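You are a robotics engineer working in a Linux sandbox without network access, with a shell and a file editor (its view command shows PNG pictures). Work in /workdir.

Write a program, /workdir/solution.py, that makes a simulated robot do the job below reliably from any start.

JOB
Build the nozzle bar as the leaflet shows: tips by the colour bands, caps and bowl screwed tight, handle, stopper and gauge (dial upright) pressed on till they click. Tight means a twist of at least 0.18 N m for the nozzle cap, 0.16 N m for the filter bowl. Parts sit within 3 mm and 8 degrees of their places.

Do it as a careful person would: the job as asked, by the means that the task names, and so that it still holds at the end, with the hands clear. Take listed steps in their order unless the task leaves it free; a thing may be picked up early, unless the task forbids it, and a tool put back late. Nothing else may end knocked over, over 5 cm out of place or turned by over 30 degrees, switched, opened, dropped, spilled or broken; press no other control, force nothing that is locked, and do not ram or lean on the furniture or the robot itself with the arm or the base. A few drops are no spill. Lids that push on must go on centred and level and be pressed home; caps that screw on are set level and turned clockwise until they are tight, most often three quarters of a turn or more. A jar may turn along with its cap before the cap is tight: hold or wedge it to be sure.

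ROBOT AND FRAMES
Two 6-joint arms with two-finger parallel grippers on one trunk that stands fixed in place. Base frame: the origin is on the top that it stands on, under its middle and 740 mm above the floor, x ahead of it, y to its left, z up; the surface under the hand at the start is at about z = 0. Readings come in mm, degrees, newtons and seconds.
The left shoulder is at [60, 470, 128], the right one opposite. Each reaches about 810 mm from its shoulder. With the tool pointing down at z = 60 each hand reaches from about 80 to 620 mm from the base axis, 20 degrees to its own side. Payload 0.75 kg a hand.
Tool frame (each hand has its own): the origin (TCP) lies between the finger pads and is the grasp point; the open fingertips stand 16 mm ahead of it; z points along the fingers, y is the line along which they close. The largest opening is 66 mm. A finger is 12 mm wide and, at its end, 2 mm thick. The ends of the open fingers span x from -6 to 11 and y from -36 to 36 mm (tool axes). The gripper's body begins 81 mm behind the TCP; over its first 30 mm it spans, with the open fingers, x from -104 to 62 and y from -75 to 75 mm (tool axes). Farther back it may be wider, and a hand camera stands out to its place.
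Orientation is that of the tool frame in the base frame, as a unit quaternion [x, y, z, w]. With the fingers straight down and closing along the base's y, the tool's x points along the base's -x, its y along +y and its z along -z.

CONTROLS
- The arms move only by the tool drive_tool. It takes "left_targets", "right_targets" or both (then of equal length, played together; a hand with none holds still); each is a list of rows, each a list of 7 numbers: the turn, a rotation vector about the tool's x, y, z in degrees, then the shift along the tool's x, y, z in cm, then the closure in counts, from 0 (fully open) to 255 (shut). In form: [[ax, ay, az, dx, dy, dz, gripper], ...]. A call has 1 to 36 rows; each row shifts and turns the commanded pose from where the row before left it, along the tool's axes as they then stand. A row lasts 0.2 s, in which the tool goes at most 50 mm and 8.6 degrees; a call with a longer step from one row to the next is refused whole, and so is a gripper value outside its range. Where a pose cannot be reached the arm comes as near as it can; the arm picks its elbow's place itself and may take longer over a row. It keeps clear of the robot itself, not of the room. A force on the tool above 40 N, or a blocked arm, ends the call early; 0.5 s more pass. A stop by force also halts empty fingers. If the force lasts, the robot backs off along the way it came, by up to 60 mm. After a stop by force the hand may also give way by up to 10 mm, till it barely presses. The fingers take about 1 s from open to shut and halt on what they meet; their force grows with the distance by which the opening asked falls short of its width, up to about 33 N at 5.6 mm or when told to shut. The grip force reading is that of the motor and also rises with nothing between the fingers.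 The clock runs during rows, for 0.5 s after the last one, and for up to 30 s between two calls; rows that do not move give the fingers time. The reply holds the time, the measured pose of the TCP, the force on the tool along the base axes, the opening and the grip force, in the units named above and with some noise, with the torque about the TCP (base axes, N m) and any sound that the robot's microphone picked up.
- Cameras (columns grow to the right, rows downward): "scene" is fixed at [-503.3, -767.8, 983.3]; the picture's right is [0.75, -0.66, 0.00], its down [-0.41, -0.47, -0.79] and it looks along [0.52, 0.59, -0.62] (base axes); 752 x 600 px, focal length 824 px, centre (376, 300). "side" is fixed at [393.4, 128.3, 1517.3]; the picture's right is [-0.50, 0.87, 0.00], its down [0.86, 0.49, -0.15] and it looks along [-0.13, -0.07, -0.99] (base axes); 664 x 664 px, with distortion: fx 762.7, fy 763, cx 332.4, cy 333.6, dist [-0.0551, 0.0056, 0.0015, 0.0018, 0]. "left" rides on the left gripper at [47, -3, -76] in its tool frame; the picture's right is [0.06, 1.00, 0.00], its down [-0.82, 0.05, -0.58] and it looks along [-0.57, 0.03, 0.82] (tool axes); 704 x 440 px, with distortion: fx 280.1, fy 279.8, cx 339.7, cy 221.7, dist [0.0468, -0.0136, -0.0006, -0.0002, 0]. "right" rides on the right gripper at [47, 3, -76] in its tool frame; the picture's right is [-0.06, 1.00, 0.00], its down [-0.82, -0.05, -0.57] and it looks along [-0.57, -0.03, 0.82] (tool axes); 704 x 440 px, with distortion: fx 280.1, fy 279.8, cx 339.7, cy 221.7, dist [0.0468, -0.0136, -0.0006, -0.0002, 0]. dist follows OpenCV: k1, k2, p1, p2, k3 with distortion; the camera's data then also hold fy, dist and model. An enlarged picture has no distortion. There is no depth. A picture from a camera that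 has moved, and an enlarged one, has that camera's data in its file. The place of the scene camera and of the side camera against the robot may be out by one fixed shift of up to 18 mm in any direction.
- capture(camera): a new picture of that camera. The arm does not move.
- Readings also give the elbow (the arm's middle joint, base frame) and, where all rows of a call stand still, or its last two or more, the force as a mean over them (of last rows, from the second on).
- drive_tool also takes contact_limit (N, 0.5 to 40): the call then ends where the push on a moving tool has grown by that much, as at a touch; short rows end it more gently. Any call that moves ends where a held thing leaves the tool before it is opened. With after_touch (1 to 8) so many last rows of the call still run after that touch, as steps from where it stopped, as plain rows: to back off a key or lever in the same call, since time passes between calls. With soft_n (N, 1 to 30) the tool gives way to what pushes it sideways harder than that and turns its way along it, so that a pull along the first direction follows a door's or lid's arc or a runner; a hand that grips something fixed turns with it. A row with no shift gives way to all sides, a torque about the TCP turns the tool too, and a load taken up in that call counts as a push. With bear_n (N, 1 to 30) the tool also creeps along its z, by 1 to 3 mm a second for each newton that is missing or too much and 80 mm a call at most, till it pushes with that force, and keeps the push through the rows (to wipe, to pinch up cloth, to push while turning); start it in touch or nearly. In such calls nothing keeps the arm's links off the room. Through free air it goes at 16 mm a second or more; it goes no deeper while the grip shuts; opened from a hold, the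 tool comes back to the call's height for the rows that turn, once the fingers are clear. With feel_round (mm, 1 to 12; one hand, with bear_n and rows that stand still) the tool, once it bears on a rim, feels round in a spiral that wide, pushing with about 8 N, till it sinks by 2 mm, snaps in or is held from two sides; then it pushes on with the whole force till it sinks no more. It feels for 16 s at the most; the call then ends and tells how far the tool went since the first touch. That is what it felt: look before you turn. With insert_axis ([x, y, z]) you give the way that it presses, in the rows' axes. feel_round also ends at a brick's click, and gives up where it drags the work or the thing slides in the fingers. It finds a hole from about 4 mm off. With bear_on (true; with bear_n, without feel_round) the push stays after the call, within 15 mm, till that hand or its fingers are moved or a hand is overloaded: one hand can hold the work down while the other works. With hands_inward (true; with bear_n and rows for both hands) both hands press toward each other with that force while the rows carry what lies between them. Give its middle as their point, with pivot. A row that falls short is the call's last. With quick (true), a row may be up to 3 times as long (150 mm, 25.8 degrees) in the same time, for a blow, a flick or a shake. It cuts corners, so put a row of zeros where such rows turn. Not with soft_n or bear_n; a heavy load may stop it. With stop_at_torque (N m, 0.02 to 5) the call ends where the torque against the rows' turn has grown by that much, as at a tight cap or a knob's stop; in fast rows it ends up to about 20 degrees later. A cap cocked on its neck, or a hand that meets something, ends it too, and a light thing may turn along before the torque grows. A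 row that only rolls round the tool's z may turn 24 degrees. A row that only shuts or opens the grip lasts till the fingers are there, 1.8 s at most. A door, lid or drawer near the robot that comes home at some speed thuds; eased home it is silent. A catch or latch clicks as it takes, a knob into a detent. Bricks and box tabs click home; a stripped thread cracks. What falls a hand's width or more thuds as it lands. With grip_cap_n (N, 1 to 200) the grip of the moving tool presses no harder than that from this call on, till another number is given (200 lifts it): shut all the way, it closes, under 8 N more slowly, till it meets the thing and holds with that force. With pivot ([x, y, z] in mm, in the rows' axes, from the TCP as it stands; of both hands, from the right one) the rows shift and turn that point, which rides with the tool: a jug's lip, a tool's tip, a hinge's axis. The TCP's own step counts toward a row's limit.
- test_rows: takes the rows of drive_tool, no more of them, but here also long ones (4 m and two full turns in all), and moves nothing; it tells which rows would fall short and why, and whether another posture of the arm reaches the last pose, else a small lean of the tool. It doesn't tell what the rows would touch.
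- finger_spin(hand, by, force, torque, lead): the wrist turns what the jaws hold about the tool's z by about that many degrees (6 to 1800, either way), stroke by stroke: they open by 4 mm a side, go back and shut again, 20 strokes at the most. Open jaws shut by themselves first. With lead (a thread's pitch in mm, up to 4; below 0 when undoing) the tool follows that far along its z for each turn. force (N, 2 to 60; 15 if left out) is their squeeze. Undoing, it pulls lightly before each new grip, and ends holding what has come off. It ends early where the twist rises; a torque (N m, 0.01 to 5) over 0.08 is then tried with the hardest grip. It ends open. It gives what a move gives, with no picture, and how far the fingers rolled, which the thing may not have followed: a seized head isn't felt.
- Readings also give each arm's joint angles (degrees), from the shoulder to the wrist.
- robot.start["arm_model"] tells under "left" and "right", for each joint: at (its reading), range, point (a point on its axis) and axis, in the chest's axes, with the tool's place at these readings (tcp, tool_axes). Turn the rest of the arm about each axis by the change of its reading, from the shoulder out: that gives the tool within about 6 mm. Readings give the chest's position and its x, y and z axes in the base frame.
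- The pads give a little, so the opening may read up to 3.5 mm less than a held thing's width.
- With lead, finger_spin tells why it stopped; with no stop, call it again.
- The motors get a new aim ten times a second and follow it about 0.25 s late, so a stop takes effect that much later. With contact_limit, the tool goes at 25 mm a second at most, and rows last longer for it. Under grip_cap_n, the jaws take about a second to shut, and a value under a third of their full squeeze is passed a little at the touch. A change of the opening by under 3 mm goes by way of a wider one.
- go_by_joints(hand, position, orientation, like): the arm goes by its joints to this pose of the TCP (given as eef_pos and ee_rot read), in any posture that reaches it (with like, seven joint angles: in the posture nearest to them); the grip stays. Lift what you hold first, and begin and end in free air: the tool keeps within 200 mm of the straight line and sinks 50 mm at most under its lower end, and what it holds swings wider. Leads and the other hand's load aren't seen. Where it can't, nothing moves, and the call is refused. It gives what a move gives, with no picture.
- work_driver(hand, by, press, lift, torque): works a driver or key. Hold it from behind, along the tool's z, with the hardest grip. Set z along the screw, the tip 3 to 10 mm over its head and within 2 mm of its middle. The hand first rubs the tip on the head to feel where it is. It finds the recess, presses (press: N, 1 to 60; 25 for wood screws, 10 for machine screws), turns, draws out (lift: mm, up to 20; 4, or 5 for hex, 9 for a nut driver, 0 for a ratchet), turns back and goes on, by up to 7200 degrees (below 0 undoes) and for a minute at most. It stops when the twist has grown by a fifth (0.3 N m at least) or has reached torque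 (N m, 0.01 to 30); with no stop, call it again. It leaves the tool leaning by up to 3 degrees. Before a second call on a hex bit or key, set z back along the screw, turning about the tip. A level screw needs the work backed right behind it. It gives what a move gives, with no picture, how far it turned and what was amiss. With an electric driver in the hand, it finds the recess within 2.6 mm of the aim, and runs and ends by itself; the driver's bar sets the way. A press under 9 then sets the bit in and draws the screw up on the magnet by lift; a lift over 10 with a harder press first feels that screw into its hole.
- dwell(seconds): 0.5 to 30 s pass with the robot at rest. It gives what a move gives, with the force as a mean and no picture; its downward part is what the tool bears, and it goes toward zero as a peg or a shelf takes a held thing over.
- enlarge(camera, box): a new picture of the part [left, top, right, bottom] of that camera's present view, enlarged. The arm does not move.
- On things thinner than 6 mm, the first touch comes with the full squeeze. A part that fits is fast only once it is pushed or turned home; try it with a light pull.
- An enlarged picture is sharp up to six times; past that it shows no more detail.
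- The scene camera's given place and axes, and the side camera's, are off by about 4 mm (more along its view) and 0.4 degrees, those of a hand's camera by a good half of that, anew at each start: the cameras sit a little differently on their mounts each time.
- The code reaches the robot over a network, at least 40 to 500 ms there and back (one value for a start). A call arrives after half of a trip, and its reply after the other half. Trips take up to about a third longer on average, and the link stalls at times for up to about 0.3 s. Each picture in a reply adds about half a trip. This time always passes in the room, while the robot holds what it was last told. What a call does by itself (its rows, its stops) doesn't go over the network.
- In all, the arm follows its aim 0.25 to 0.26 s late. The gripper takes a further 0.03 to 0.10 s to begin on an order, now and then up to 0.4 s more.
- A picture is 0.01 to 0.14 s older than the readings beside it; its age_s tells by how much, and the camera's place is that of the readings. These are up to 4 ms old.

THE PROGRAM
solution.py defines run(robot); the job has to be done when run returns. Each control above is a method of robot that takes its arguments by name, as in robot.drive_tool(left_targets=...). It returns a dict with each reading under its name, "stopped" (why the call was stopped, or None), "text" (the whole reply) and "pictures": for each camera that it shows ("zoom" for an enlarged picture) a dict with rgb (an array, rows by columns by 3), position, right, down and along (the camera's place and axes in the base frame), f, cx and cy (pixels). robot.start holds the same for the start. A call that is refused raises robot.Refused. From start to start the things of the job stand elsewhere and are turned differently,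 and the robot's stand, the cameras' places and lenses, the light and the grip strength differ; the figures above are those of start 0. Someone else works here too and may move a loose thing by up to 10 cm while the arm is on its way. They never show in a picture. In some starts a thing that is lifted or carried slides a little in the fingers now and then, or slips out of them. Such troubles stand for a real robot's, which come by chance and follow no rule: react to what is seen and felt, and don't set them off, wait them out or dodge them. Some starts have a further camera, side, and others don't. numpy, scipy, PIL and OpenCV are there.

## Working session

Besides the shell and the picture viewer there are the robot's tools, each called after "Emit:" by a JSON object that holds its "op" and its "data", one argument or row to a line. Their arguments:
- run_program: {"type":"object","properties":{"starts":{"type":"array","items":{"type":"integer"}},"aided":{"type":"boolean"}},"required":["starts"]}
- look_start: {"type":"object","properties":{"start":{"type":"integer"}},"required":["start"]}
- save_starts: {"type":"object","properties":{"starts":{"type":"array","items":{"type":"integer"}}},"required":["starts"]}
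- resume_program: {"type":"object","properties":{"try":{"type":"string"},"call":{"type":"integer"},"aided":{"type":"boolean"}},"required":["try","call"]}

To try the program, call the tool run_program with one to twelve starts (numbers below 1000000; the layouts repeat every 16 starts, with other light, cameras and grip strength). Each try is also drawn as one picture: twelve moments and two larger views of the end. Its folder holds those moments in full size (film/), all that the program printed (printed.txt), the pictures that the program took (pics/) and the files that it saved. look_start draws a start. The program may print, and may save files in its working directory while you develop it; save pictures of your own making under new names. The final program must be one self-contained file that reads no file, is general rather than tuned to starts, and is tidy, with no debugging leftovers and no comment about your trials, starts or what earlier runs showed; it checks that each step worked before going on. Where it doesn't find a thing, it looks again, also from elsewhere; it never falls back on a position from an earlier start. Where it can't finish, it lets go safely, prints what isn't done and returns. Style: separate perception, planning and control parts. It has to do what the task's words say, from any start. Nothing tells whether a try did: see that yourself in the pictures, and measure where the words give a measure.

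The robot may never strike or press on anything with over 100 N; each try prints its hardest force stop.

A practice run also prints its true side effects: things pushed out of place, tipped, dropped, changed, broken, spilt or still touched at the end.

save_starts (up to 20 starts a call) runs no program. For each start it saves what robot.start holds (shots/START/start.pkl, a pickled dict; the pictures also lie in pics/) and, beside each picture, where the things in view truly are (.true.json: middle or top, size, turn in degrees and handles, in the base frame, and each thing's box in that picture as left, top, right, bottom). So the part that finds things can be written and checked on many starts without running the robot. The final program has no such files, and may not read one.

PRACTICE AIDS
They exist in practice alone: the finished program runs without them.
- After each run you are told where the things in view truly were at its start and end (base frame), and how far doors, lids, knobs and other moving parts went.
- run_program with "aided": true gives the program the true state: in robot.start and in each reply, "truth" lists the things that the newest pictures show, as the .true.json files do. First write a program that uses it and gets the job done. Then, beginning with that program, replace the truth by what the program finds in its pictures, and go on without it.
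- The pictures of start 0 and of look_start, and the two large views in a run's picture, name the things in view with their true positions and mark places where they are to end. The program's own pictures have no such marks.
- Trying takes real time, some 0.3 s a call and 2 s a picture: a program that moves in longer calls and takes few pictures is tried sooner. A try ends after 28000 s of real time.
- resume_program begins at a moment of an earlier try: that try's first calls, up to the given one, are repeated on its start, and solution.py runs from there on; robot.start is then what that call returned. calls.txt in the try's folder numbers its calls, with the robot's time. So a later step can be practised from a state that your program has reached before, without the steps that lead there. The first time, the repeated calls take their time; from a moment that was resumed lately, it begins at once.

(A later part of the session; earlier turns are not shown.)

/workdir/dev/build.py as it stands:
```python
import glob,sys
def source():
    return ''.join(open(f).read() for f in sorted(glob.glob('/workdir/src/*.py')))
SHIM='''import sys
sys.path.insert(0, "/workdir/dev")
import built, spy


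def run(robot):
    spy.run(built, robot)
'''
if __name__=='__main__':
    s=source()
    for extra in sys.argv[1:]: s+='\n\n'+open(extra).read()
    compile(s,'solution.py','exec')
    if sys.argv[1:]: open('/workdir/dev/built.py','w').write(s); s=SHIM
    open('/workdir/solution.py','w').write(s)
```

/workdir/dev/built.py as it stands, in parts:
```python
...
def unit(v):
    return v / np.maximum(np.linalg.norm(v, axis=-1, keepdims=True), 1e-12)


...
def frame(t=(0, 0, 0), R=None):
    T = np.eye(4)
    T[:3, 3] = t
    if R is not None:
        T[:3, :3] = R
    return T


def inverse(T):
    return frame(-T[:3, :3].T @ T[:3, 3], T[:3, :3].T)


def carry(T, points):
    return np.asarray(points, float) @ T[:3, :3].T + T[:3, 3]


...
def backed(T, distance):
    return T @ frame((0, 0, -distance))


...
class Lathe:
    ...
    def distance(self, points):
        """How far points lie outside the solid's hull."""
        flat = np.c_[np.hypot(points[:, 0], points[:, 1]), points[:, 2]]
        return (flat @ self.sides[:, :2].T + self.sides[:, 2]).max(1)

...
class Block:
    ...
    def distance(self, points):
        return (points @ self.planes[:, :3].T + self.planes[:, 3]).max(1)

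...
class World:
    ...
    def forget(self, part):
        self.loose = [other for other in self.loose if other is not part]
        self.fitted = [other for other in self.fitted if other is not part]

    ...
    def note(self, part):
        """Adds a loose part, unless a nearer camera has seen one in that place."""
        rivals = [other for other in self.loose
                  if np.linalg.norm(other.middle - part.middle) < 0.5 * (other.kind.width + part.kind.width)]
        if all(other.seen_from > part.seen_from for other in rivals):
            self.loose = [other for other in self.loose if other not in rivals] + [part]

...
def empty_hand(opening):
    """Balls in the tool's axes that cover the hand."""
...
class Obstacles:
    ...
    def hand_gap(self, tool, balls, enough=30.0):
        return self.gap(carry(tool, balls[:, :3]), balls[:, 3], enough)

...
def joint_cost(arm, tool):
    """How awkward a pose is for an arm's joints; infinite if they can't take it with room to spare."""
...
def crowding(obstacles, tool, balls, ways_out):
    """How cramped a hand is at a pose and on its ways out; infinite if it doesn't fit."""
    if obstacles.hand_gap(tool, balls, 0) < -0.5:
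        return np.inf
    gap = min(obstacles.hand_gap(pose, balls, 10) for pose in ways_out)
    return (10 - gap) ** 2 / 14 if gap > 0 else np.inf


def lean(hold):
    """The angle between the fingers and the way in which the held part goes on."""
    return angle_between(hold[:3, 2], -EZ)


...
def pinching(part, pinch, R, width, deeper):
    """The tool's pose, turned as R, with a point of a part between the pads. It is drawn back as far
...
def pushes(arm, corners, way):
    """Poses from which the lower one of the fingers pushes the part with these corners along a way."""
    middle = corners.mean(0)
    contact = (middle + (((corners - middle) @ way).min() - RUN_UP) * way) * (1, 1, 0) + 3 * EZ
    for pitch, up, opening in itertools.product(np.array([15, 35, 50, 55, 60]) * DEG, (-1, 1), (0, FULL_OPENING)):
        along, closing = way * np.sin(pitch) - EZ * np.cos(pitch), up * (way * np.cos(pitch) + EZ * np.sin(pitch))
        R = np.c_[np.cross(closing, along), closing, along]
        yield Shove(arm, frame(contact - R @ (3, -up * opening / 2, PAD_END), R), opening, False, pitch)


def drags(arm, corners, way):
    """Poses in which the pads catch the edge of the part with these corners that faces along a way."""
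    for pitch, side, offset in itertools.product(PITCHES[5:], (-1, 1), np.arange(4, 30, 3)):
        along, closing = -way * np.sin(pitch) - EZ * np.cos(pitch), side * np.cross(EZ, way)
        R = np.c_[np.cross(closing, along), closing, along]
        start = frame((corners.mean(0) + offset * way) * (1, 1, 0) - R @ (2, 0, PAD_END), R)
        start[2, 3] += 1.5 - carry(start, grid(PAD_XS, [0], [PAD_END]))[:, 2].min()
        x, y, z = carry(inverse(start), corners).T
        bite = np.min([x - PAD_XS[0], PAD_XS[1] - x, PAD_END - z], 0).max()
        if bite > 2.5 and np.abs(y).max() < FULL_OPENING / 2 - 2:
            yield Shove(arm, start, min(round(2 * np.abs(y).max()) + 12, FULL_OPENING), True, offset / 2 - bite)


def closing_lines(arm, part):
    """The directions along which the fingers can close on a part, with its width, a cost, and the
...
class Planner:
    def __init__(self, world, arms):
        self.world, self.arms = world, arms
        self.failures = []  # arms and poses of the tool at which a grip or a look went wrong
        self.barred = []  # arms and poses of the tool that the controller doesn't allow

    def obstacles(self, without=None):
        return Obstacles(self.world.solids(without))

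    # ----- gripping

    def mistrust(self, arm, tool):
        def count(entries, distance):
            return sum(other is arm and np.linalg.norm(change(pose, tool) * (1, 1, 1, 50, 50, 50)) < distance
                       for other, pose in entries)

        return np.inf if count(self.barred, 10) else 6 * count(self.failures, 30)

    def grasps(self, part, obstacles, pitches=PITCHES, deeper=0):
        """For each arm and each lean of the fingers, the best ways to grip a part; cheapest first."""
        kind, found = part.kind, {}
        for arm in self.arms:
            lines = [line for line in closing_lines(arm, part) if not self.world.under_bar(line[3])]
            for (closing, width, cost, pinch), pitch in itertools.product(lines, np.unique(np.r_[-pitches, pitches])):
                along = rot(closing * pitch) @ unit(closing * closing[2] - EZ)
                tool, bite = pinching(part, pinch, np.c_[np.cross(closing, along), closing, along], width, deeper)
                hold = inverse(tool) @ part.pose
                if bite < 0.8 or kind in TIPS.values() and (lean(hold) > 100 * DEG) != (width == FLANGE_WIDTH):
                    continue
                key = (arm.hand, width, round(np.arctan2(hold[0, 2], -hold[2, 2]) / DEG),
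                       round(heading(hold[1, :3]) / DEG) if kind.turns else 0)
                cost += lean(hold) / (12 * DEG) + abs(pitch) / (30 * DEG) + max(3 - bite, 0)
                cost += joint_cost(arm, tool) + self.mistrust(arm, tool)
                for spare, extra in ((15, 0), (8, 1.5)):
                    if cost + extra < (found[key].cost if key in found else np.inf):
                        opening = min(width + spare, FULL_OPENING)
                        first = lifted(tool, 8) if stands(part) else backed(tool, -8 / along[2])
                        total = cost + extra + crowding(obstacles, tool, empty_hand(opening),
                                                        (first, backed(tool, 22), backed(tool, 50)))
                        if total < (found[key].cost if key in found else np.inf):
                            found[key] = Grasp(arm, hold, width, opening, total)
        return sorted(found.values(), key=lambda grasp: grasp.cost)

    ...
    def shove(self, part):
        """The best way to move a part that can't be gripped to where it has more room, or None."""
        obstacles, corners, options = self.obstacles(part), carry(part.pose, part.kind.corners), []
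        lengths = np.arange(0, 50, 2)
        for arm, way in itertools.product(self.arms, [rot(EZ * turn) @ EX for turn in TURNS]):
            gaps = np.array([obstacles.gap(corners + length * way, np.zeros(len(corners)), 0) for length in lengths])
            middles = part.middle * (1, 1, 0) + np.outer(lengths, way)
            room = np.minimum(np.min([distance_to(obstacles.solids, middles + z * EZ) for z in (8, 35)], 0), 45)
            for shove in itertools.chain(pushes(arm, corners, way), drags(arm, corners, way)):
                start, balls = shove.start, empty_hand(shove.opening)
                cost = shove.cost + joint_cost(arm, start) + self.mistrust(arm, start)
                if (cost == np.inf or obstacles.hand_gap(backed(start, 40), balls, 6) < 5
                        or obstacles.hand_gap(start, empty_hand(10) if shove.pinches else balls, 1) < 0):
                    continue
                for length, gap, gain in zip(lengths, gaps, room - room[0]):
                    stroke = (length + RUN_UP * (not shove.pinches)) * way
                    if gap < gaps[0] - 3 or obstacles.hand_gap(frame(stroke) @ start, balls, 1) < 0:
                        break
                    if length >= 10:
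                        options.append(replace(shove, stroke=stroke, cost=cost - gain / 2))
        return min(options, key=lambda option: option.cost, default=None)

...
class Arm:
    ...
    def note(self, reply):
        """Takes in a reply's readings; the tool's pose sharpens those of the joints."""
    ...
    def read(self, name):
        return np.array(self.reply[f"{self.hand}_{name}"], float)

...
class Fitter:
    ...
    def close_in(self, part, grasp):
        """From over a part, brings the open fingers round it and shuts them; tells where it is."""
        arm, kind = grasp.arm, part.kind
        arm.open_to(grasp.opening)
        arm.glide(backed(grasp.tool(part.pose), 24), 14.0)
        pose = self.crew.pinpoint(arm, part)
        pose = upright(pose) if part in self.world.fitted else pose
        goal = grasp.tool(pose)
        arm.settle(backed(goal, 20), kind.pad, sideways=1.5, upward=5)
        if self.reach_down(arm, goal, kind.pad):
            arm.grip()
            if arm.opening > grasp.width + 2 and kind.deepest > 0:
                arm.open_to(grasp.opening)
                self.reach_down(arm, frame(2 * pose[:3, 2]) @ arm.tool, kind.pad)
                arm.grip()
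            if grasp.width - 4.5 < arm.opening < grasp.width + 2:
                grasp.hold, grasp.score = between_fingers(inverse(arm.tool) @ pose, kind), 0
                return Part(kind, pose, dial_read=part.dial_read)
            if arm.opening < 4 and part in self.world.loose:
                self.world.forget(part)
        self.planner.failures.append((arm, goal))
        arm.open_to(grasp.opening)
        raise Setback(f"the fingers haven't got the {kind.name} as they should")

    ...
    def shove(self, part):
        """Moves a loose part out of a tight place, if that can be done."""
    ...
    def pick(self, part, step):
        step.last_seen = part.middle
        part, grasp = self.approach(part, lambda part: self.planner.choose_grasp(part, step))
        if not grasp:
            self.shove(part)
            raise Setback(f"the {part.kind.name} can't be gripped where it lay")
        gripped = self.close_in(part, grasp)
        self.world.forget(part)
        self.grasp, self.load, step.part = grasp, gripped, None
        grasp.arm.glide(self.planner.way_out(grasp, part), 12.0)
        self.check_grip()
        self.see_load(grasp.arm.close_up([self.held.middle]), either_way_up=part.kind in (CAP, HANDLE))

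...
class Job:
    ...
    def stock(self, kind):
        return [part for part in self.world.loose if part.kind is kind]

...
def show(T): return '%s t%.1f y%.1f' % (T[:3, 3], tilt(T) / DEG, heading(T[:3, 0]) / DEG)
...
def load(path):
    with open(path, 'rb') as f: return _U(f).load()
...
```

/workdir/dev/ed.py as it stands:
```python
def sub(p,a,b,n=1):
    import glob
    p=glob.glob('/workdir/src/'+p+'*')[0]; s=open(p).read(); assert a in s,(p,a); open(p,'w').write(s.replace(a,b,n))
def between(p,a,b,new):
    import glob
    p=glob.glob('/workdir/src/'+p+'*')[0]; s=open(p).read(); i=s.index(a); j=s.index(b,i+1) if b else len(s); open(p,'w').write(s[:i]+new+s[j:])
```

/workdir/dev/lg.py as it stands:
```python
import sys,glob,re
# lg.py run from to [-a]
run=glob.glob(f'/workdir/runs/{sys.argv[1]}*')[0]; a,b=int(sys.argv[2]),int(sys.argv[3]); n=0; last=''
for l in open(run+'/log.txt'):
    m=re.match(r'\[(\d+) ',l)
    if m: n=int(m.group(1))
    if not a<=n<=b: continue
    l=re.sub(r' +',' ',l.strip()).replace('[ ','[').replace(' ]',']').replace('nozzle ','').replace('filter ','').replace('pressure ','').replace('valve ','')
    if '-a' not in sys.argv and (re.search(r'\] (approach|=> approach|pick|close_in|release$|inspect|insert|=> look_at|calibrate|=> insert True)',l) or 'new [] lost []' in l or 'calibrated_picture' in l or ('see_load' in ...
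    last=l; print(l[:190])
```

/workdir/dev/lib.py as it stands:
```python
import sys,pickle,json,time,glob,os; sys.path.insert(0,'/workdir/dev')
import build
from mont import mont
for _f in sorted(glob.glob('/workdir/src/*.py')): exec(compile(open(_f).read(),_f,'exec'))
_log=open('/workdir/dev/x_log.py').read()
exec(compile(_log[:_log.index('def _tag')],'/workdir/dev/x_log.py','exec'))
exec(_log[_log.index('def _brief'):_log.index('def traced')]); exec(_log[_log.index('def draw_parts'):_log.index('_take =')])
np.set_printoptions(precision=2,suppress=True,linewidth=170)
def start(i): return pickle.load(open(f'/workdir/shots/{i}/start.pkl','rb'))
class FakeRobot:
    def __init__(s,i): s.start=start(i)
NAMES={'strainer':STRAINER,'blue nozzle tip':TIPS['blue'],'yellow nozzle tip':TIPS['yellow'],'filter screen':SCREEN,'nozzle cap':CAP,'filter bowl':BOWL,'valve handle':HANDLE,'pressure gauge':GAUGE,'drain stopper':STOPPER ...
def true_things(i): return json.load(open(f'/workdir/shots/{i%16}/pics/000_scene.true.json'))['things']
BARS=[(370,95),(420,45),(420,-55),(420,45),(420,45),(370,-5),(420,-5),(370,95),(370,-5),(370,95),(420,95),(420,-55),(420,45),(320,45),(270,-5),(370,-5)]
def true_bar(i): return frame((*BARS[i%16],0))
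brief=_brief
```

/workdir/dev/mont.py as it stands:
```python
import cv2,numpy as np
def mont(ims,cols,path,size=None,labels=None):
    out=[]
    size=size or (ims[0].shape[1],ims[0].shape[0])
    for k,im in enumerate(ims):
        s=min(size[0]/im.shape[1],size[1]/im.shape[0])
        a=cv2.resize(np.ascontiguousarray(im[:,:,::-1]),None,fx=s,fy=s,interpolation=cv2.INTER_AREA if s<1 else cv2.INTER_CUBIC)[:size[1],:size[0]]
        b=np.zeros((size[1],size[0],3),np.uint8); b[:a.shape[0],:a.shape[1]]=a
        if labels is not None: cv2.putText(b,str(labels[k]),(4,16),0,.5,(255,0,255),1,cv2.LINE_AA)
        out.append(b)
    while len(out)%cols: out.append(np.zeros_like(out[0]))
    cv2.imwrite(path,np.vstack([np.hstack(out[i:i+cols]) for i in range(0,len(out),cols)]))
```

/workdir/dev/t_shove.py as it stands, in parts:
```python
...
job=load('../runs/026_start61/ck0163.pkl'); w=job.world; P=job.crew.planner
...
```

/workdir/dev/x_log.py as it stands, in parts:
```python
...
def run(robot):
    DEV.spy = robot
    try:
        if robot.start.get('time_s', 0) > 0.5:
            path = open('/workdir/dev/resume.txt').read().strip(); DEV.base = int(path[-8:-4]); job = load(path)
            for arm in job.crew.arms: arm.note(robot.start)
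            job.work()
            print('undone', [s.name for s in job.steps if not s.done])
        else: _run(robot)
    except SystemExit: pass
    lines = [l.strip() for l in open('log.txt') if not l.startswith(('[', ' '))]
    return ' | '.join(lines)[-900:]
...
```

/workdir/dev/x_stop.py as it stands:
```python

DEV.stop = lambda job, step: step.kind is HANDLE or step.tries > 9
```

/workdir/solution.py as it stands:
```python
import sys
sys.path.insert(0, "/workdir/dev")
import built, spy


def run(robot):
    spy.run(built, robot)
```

View /workdir/pics/s.png

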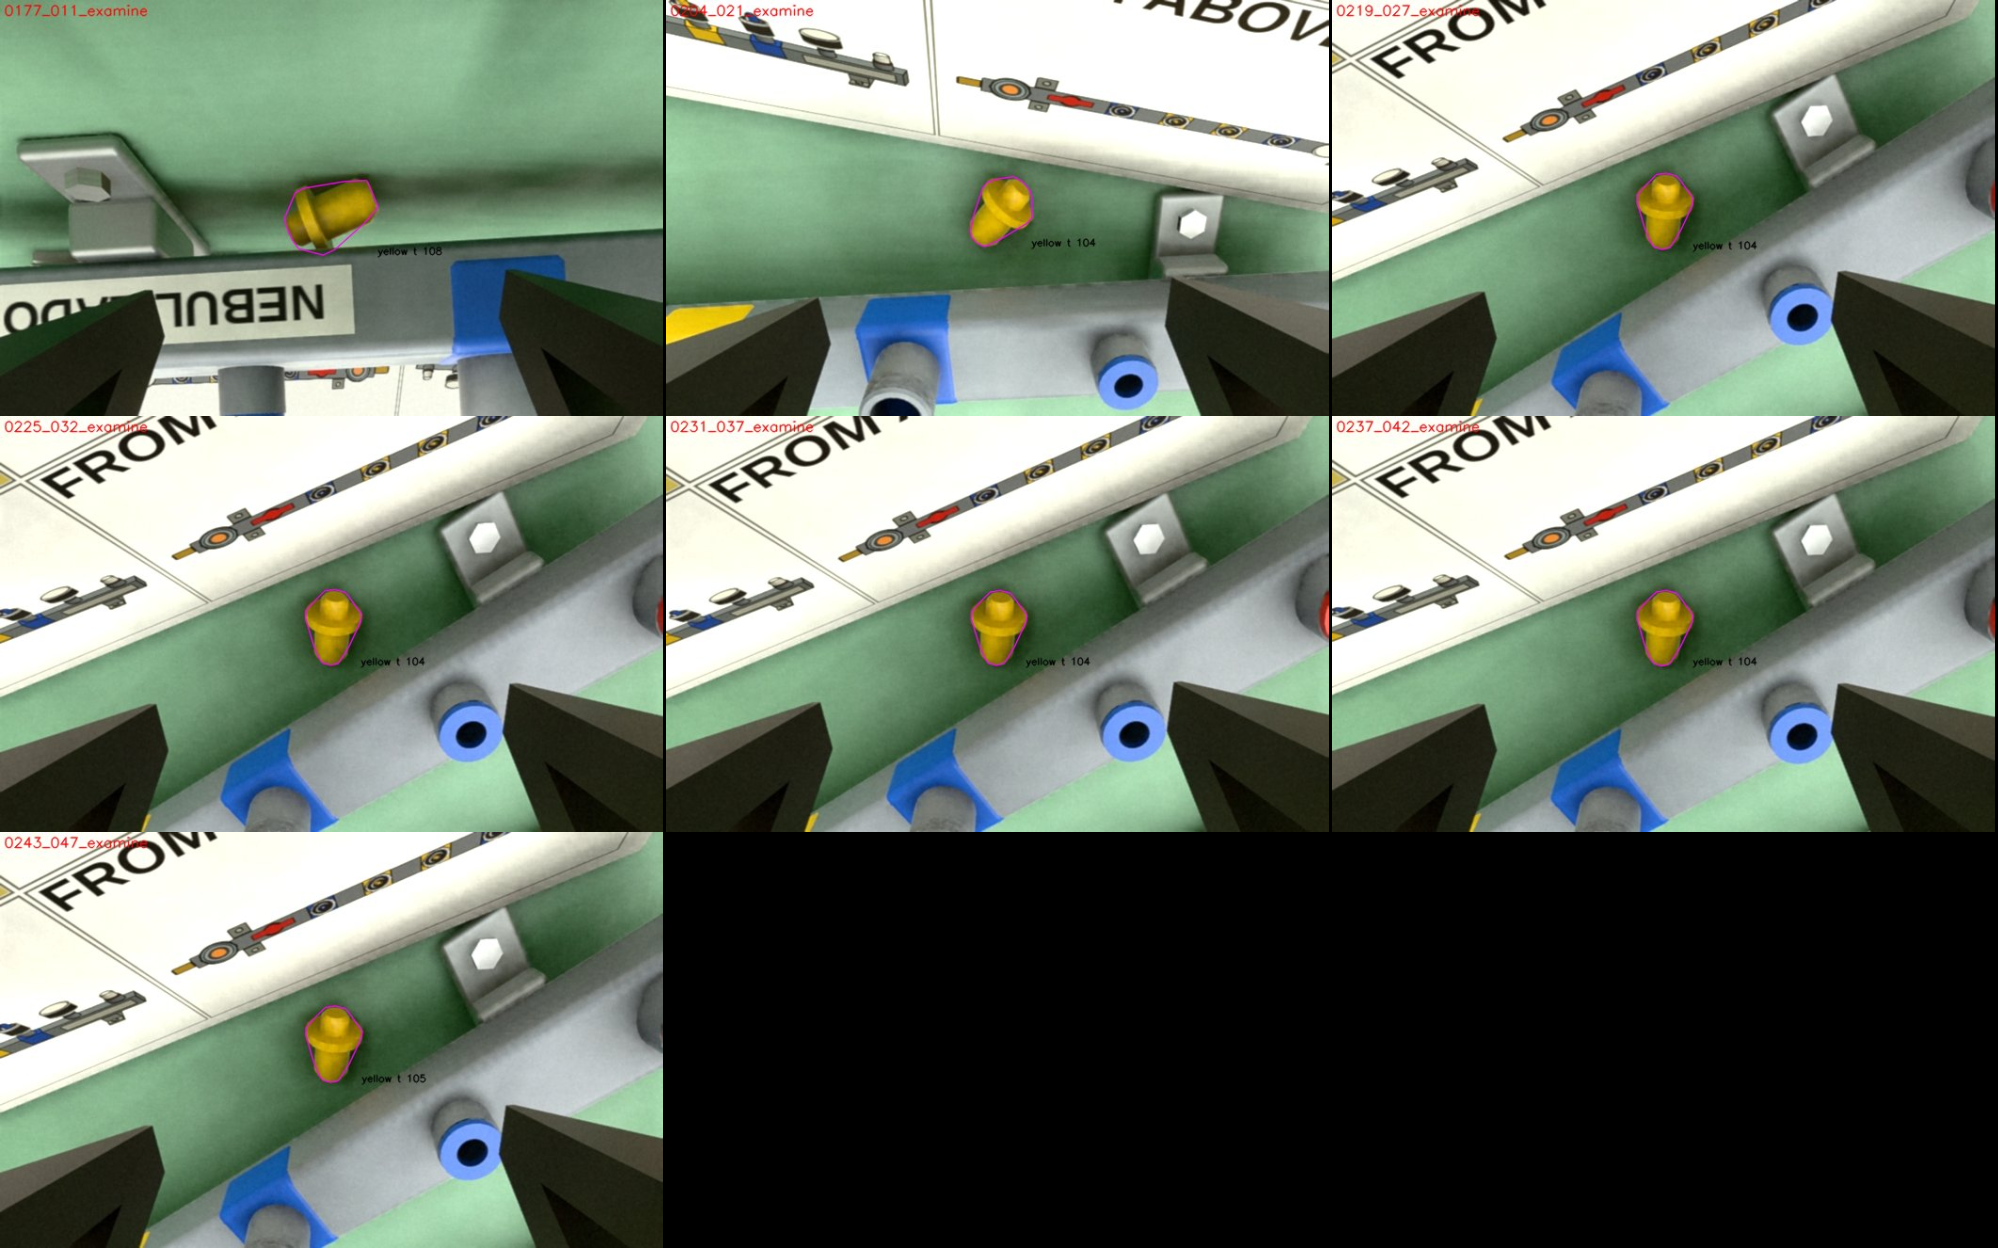

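```bash
cd /workdir/dev && python3 - <<'EOF'
from ed import *
sub('65','''    for pitch, up, opening in itertools.product(np.array([15, 35, 50, 55, 60]) * DEG, (-1, 1), (0, FULL_OPENING)):
        along, closing = way * np.sin(pitch) - EZ * np.cos(pitch), up * (way * np.cos(pitch) + EZ * np.sin(pitch))
        R = np.c_[np.cross(closing, along), closing, along]
''','''    postures = [*itertools.product([0], (0, 15, 35), (-10, 0, 10)), *itertools.product([FULL_OPENING], (50, 55, 60), [0])]
    for (opening, pitch, bank), up in itertools.product(postures, (-1, 1)):
        R = rot(way * bank * DEG) @ rot(np.cross(way, EZ) * pitch * DEG) @ hand_axes(up * way, -EZ)
''')
sub('65','''R), opening, False, pitch)''','''R), opening, False, pitch * DEG)''')
sub('65','''    for pitch, side, offset in itertools.product(PITCHES[5:], (-1, 1), np.arange(4, 30, 3)):
        along, closing = -way * np.sin(pitch) - EZ * np.cos(pitch), side * np.cross(EZ, way)
        R = np.c_[np.cross(closing, along), closing, along]
''','''    for pitch, side, offset in itertools.product(PITCHES[5:], (-1, 1), np.arange(4, 30, 3)):
        R = hand_axes(side * np.cross(EZ, way), -way * np.sin(pitch) - EZ * np.cos(pitch))
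''')
sub('65','''pinching(part, pinch, np.c_[np.cross(closing, along), closing, along], width, deeper)''','''pinching(part, pinch, hand_axes(closing, along), width, deeper)''')
sub('65','''def lean(hold):''','''def hand_axes(closing, along):
    return np.c_[np.cross(closing, along), closing, along]


def lean(hold):''')
sub('65','lengths = np.arange(0, 50, 2)','lengths = np.r_[0:30:2, 30:100:6]')
sub('65','obstacles.hand_gap(backed(start, 40), balls, 6) < 5','obstacles.hand_gap(backed(start, 40), balls, 4) < 3')
sub('65','cost=cost - gain / 2))','cost=cost - gain / 2 + length / 50))')
EOF
cat > t_s.py <<'EOF'
from lib import *
f=sorted(glob.glob('../runs/028_start61/ck*.pkl'))[-1]; job=load(f); w=job.world; P=job.crew.planner; P.failures=[]
p=job.stock(TIPS['yellow'])[0]; print(brief(p),show(w.leaflet))
for i in range(4):
    g=P.grasps(p,P.obstacles(p))
    if g: print(brief(g[0])); break
    t=time.time(); s=P.shove(p); print(brief(s),time.time()-t)
    if not s: break
    p.pose=frame(s.stroke)@p.pose
EOF
python3 t_s.py; python3 t_shove.py
```

```text
yellow tip@[ 356.35 -111.38   10.95] t103.3 y-41.6 [392.51  -8.31   0.  ] t0.0 y-12.6
None 1.469569206237793
[315.  45.   0.] t0.0 y0.0 [190.93  49.07   0.  ] t0.0 y0.2
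yellow tip 3
(-6, -150, 0) 0 0.0 S(left pinch o32 [ 294.5  -105.     20.38] t135.0 y180.0 [-54.   0.   0.] c-28.1) 1.8
(0, -150, 90) 0 0.0 S(right o66 [ 304.35 -102.11   39.61] t125.0 y-90.0 [34.  0.  0.] c-11.1) 1.6
(0, -105, 45) 0 0.0 S(left pinch o36 [294.53 -60.08  20.38] t135.0 y180.0 [-60.   0.   0.] c-26.0) 1.7
(0, 35, 90) 0 0.0 None 1.7
(5, 150, 0) 0 0.0 S(left pinch o32 [339.15 195.    20.47] t162.0 y0.0 [42.  0.  0.] c-14.3) 1.6
(20, 0, 90) 0 0.3 S(left pinch o39 [343.81  44.89  20.02] t167.0 y0.0 [14.  0.  0.] c-9.0) 1.7
(-22, 0, 90) 0 0.3 S(left pinch o39 [287.19  44.89  20.02] t167.0 y180.0 [-36.   0.   0.] c-22.6) 2.6
(0, 245, 0) 0 0.0 None 1.4
(24, 35, 45) 0 0.3 S(left pinch o36 [344.73  79.92  20.02] t167.0 y0.0 [22.  0.  0.] c-14.9) 1.7
(-24, 35, 45) 0 0.3 S(left pinch o38 [282.26  82.24  20.82] t156.0 y165.0 [-34.77   9.32   0.  ] c-21.8) 2.7
(-24, 35, 0) 37 0.4 S(left pinch o34 [280.38  82.82  20.97] t149.0 y165.0 [-34.77   9.32   0.  ] c-21.6) 2.8
(25, -35, 180) 12 0.3 None 1.7
(12, 70, 90) 0 0.0 S(left pinch o39 [340.26 114.89  20.47] t162.0 y0.0 [24.  0.  0.] c-11.0) 1.8
(14, -148, 105) 0 0.0 S(right o66 [ 319.61 -100.1    39.61] t125.0 y-90.0 [18.  0.  0.] c-4.0) 1.9
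(-12, 105, 90) 0 0.0 S(left pinch o39 [290.29 149.89  20.82] t142.0 y180.0 [-48.   0.   0.] c-25.1) 1.8
```

```bash
cd /workdir/dev && cat > t_g.py <<'EOF'
from lib import *
f=sorted(glob.glob('../runs/028_start61/ck*.pkl'))[-1]; job=load(f); w=job.world; P=job.crew.planner; P.failures=[]
part=job.stock(TIPS['yellow'])[0]; ob=P.obstacles(part); rows=[]
def worst(tool,b):
    pts=carry(tool,b[:,:3]); d=np.array([s.distance(carry(inverse(T),pts))-b[:,3] for s,T in ob.solids]+[pts[:,2]-b[:,3]]); i,j=np.unravel_index(d.argmin(),d.shape); return round(d.min(),1),'solid',i,'ball',b[j].round()
for arm in P.arms:
    for (closing,width,cost,pinch),pitch in itertools.product(closing_lines(arm,part),np.unique(np.r_[-PITCHES,PITCHES])):
        along=rot(closing*pitch)@unit(closing*closing[2]-EZ)
        tool,bite=pinching(part,pinch,hand_axes(closing,along),width,0); hold=inverse(tool)@part.pose
        if bite>0.8 and joint_cost(arm,tool)<99: rows.append((*worst(tool,empty_hand(width+8)),arm.hand,width,round(pitch/DEG),closing.round(1),round(lean(hold)/DEG)))
rows.sort(key=lambda r:-r[0])
for r in rows[:6]: print(*r)
rows=[]
for arm in P.arms:
  for t in TURNS:
    for s in pushes(arm,carry(part.pose,part.kind.corners),rot(EZ*t)@EX):
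        if joint_cost(arm,s.start)<99: rows.append((*worst(s.start,empty_hand(s.opening)),arm.hand,round(t/DEG),show(s.start),worst(backed(s.start,40),empty_hand(s.opening))[0]))
rows.sort(key=lambda r:-r[0])
for r in rows[:6]: print(*r)
EOF
python3 t_g.py
```

```text
-3.6 solid 20 ball [-11.  27. -13.   0.] right 19.8 0 [-0.7 -0.7  0.3] 104
-4.3 solid 20 ball [-11.  27. -13.   0.] right 19.8 2 [-0.7 -0.7  0.3] 102
-5.0 solid 20 ball [-11.  27. -13.   0.] right 19.8 4 [-0.7 -0.7  0.3] 100
-5.6 solid 20 ball [-11.  27. -13.   0.] right 19.8 -6 [-0.6 -0.8  0. ] 109
-5.7 solid 20 ball [-11.  27. -13.   0.] right 19.8 6 [-0.7 -0.7  0.3] 98
-6.3 solid 20 ball [-11.  27. -13.   0.] right 19.8 -4 [-0.6 -0.8  0. ] 107
2.4 solid 20 ball [-14.  18. -23.   0.] right 225 [356.51 -90.03  19.7 ] t180.0 y-45.0 20.1
1.7 solid 19 ball [ 18. -60. -97.  19.] right 210 [360.6  -92.49  19.7 ] t180.0 y-60.0 21.7
1.4 solid 56 ball [-6. 35. 17.  0.] right 0 [ 334.03 -100.83   39.61] t125.0 y-90.0 2.9
1.4 solid 56 ball [ -6. -35.  17.   0.] right 0 [ 334.03 -106.83   39.61] t125.0 y90.0 2.9
1.3 solid 20 ball [-14. -18. -23.   0.] right 120 [ 354.   -122.03   19.7 ] t180.0 y30.0 15.9
0.8 solid 19 ball [-18.  60. -97.  19.] right 195 [364.04 -99.31  19.97] t170.0 y105.0 17.3
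```

```bash
cd /workdir/dev && python3 - <<'EOF'
from ed import *
sub('65','''        self.barred = []  # arms and poses of the tool that the controller doesn't allow
''','''        self.barred = []  # arms and poses of the tool that the controller doesn't allow
        self.brush = 0.0  # by how much the hand may brush the things round a part that is hard to get at
''')
sub('65','''    # ----- gripping
''','''    # ----- gripping

    def reaching_hand(self, opening):
        return empty_hand(opening) - (0, 0, 0, self.brush)
''')
sub('65','''crowding(obstacles, tool, empty_hand(opening),
''','''crowding(obstacles, tool, self.reaching_hand(opening),
''')
sub('65','''shove.start, empty_hand(shove.opening)''','''shove.start, self.reaching_hand(shove.opening)''')
sub('65','''start, empty_hand(10) if shove.pinches''','''start, self.reaching_hand(10) if shove.pinches''')
sub('80','''        self.world.forget(part)
        if not shove:
            return
''','''        if not shove and self.planner.brush < 6:
            self.planner.brush += 2.5
            return
        self.world.forget(part)
        self.planner.brush = 0
        if not shove:
            return
''')
sub('80','''        self.grasp, self.load, step.part = grasp, gripped, None
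''','''        self.grasp, self.load, step.part, self.planner.brush = grasp, gripped, None, 0
''')
EOF
python3 - <<'EOF'
s=open('/workdir/dev/x_log.py').read()
s=s.replace("            for arm in job.crew.arms: arm.note(robot.start)","            for arm in job.crew.arms: arm.note(robot.start)\n            job.crew.planner.__dict__.setdefault('brush', 0)")
open('/workdir/dev/x_log.py','w').write(s)
EOF
ls ../runs/028_start61/ck*; sed -n 212,218p ../runs/028_start61/calls.txt; grep -n 'ADVANCE' ../runs/028_start61/log.txt | head -4
```

```text
../runs/028_start61/ck0163.pkl
../runs/028_start61/ck0196.pkl
../runs/028_start61/ck0216.pkl
../runs/028_start61/ck0222.pkl
../runs/028_start61/ck0228.pkl
../runs/028_start61/ck0234.pkl
../runs/028_start61/ck0240.pkl
../runs/028_start61/ck0246.pkl
212 364.3 s drive_tool
213 366.4 s drive_tool
214 367.6 s drive_tool
215 367.7 s capture
216 370.7 s drive_tool
217 370.8 s capture
218 372.2 s enlarge
1:[163 254] ==== ADVANCE yellow tip 3 try 3
48:[196 326] ==== ADVANCE yellow tip 3 try 4
82:[216 368] ==== ADVANCE yellow tip 3 try 5
102:[222 378] ==== ADVANCE yellow tip 3 try 6
```

```bash
cd /workdir/dev && echo /workdir/runs/028_start61/ck0216.pkl > resume.txt && sed -i 's/tries > 9/tries > 14/' x_stop.py && python3 build.py x_log.py x_stop.py
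```

```text
(no output)
```

Emit:
{"op": "resume_program", "data": {
  "try": "028_start61",
  "call": 214
}}

```text
start 61: the program ran to its end; ended at 564 s after 86 calls; force stops 1, the hardest at 52 N; side effects: none; picture: runs/029_start61/film.png
truly, at the start (base frame, mm): strainer middle [267.0, 152.0, 16.0], turned 179.0 degrees; strainer middle [214.0, 405.0, 16.0], turned 87.0 degrees; strainer middle [141.0, -360.0, 16.0], turned 146.0 degrees; strainer middle [294.0, 89.0, 16.0], turned 146.0 degrees; blue nozzle tip middle [231.0, 226.0, 13.0], turned 165.0 degrees; blue nozzle tip middle [133.0, -137.0, 13.0], turned -107.0 degrees; yellow nozzle tip middle [138.0, 162.0, 8.0], turned -41.0 degrees; yellow nozzle tip middle [245.0, -33.0, 13.0], turned -55.0 degrees; filter screen middle [379.0, 421.0, 29.0], turned 25.0 degrees; nozzle cap middle [186.0, 335.0, 12.0], turned -122.0 degrees; nozzle cap middle [383.0, 303.0, 12.0], turned -93.0 degrees; nozzle cap middle [187.0, -256.0, 12.0], turned 88.0 degrees; nozzle cap middle [55.0, -262.0, 12.0], turned -87.0 degrees; filter bowl middle [507.0, 320.0, 30.0], turned -101.0 degrees; valve handle middle [299.0, -376.0, 8.0], turned 15.0 degrees; pressure gauge middle [125.0, 75.0, 20.0], turned -156.0 degrees
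truly, at the end (base frame, mm): strainer middle [320.0, 80.0, 70.0], turned -162.0 degrees; strainer middle [214.0, 405.0, 16.0], turned 87.0 degrees; strainer middle [141.0, -360.0, 16.0], turned 146.0 degrees; strainer middle [320.0, 10.0, 70.0], turned 152.0 degrees; blue nozzle tip middle [231.0, 226.0, 13.0], turned 165.0 degrees; blue nozzle tip middle [133.0, -137.0, 13.0], turned -107.0 degrees; yellow nozzle tip middle [320.0, 80.0, 93.0], turned -40.0 degrees; yellow nozzle tip middle [352.0, -109.0, 8.0], turned -175.0 degrees; filter screen middle [379.0, 421.0, 29.0], turned 25.0 degrees; nozzle cap middle [186.0, 335.0, 12.0], turned -122.0 degrees; nozzle cap middle [383.0, 303.0, 12.0], turned -93.0 degrees; nozzle cap middle [187.0, -256.0, 12.0], turned 88.0 degrees; nozzle cap middle [55.0, -262.0, 12.0], turned -87.0 degrees; filter bowl middle [507.0, 320.0, 30.0], turned -101.0 degrees; valve handle middle [299.0, -376.0, 8.0], turned 15.0 degrees; pressure gauge middle [125.0, 75.0, 20.0], turned -156.0 degrees
06:30:34 real 178 cpu 68 {'drive_tool': '56 80s sim 196', 'capture': '21 19s sim 0', 'enlarge': '9 11s sim 0'} yellow tip 3: the yellow tip can't be gripped where it lay | yellow tip 3: the yellow tip can't be gripped where it lay | yellow tip 3: the yellow tip isn't where it was | yellow tip 3: the yellow tip can't be gripped where it lay | yellow tip 3: the yellow tip can't be gripped where it lay | yellow tip 3: the yellow tip isn't where it was | yellow tip 3: the yellow tip can't be gripped where it lay | yellow tip 3: the yellow tip can't be gripped where it lay | yellow tip 3: the yellow tip can't be gripped where it lay
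```

```bash
cd /workdir/dev && python3 lg.py '029*61' 160 430 | grep -v 'move \|look_at \|recover\|choose_grasp None\|shove yel\|where it lay\|see_load\|sight_sock' | cut -c1-150 | head -60
```

```text
[216 368] ==== ADVANCE yellow tip 3 try 6
[219 370] examine 003 yellow tip@[357.6 -108. 10.9] t104.2 y-31.3 moved [1.5 2.4 -0.2]
[219 370] shove None (1.7s)
[222 377] ==== ADVANCE yellow tip 3 try 7
[225 380] examine 008 yellow tip@[356.4 -110.6 11.4] t104.1 y-41.1 moved [-1.2 -2.6 0.5]
[225 380] shove S(right o66 [330.7 -106.3 39.9] t120.0 y90.0 [16. 0. 0.] c1.8) (1.8s)
[229 394] settle miss [-0.2 -0.1 0.3] F [-0.6 -2.6 1.9]
[234 404] stock 011 1.1s 15 new ['yellow tip@[356.7 -112.1 10.8] t103.8 y-41.9'] lost []
[234 404] ==== ADVANCE yellow tip 3 try 8
[237 407] examine 014 None moved None
yellow tip 3: the yellow tip isn't where it was
[240 412] ==== ADVANCE yellow tip 3 try 9
[243 418] examine 019 yellow tip@[357.4 -110.6 11.2] t104.0 y-31.2 moved [0.6 1.3 0.3]
[243 418] shove None (2.0s)
[246 426] ==== ADVANCE yellow tip 3 try 10
[249 430] examine 024 yellow tip@[357.6 -110.4 11.3] t104.3 y-31.5 moved [0.3 0.2 0.]
[249 430] shove S(right o66 [332.2 -99.9 39.9] t120.0 y-90.0 [16. 0. 0.] c3.4) (2.0s)
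[253 443] settle miss [0.9 0.2 -0.1] F [0.1 -2.3 0.2]
[258 453] stock 027 0.2s 15 new ['yellow tip@[359.3 -112.1 11.3] t105.5 y-42.4'] lost []
[258 453] ==== ADVANCE yellow tip 3 try 11
[261 456] examine 030 None moved None
yellow tip 3: the yellow tip isn't where it was
[264 459] ==== ADVANCE yellow tip 3 try 12
[267 464] examine 035 yellow tip@[358. -112.6 12.5] t107.7 y-30.9 moved [-0.8 -1.7 0.9]
[267 464] shove None (2.3s)
[270 472] ==== ADVANCE yellow tip 3 try 13
[270 472] choose_grasp G(right lean106 w20 o28 c19.5) (17.3s)
[275 502] examine 040 yellow tip@[357.4 -111.1 11.5] t104.3 y-32.1 moved [-0.7 1.8 -0.3]
[275 502] shove S(left o0 [350.1 -84.3 19.1] t165.0 y-15.0 [-4.1 -15.5 0.] c4.9) (2.5s)
[287 532] settle miss [-0.2 0.5 -1.1] F [4.1 -5. -0.7]
[296 553] ==== ADVANCE yellow tip 3 try 14
[299 556] examine 046 yellow tip@[357.1 -116.2 10.8] t104.4 y-33.5 moved [4.2 10.7 -0.7]
[299 556] shove None (2.4s)
[302 564] ==== ADVANCE yellow tip 3 try 15
```

```bash
cd /workdir; ls; ls src dev; wc -l src/*; cat dev/build.py; cat solution.py | head -30
```

```text
dev
pics
runs
shots
solution.py
src
src_bak_025
src_bak_026
start0
dev:
__pycache__
armerr.py
bar.pkl
build.py
built.py
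colstat.py
det.pkl
dims.py
ed.py
fdims.py
fric.py
jd.pkl
jdims.py
kin.py
lg.py
lib.py
mont.py
old
pdims.py
plot.py
resume.txt
rough.py
sheet.py
spy.py
t_band.py
t_br.py
t_cmp.py
t_det.py
t_det2.py
t_exam.py
t_flip.py
t_furn.py
t_g.py
t_geo.py
t_handle.py
t_plan.py
t_plan2.py
t_rack.py
t_reach.py
t_rec.py
t_s.py
t_s2.py
t_self.py
t_shade.py
t_shade2.py
t_shots.py
t_shove.py
t_shove2.py
t_sock.py
t_stock.py
t_survey.py
t_up.py
t_v.py
t_worlds.py
tmp.py
tr.py
truebar.pkl
world0.pkl
world11.pkl
world12.pkl
world13.pkl
world14.pkl
world5.pkl
world6.pkl
world9.pkl
x1.py
x_common.py
x_log.py
x_manip.py
x_only.py
x_reach.py
x_rows.py
x_scan.py
x_self.py
x_spin.py
x_stairs.py
x_stop.py
x_touch.py

src:
00_head.py
10_geometry.py
20_solids.py
30_models.py
40_fit.py
50_survey.py
55_parts.py
57_world.py
60_linkage.py
65_planner.py
70_arm.py
75_crew.py
78_turner.py
80_fitter.py
90_job.py
    19 src/00_head.py
   103 src/10_geometry.py
   164 src/20_solids.py
   169 src/30_models.py
   263 src/40_fit.py
   106 src/50_survey.py
   207 src/55_parts.py
   106 src/57_world.py
    61 src/60_linkage.py
   477 src/65_planner.py
   274 src/70_arm.py
   160 src/75_crew.py
    66 src/78_turner.py
   396 src/80_fitter.py
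   124 src/90_job.py
  2695 total
import glob,sys
def source():
    return ''.join(open(f).read() for f in sorted(glob.glob('/workdir/src/*.py')))
SHIM='''import sys
sys.path.insert(0, "/workdir/dev")
import built, spy


def run(robot):
    spy.run(built, robot)
'''
if __name__=='__main__':
    s=source()
    for extra in sys.argv[1:]: s+='\n\n'+open(extra).read()
    compile(s,'solution.py','exec')
    if sys.argv[1:]: open('/workdir/dev/built.py','w').write(s); s=SHIM
    open('/workdir/solution.py','w').write(s)
import sys
sys.path.insert(0, "/workdir/dev")
import built, spy


def run(robot):
    spy.run(built, robot)
```

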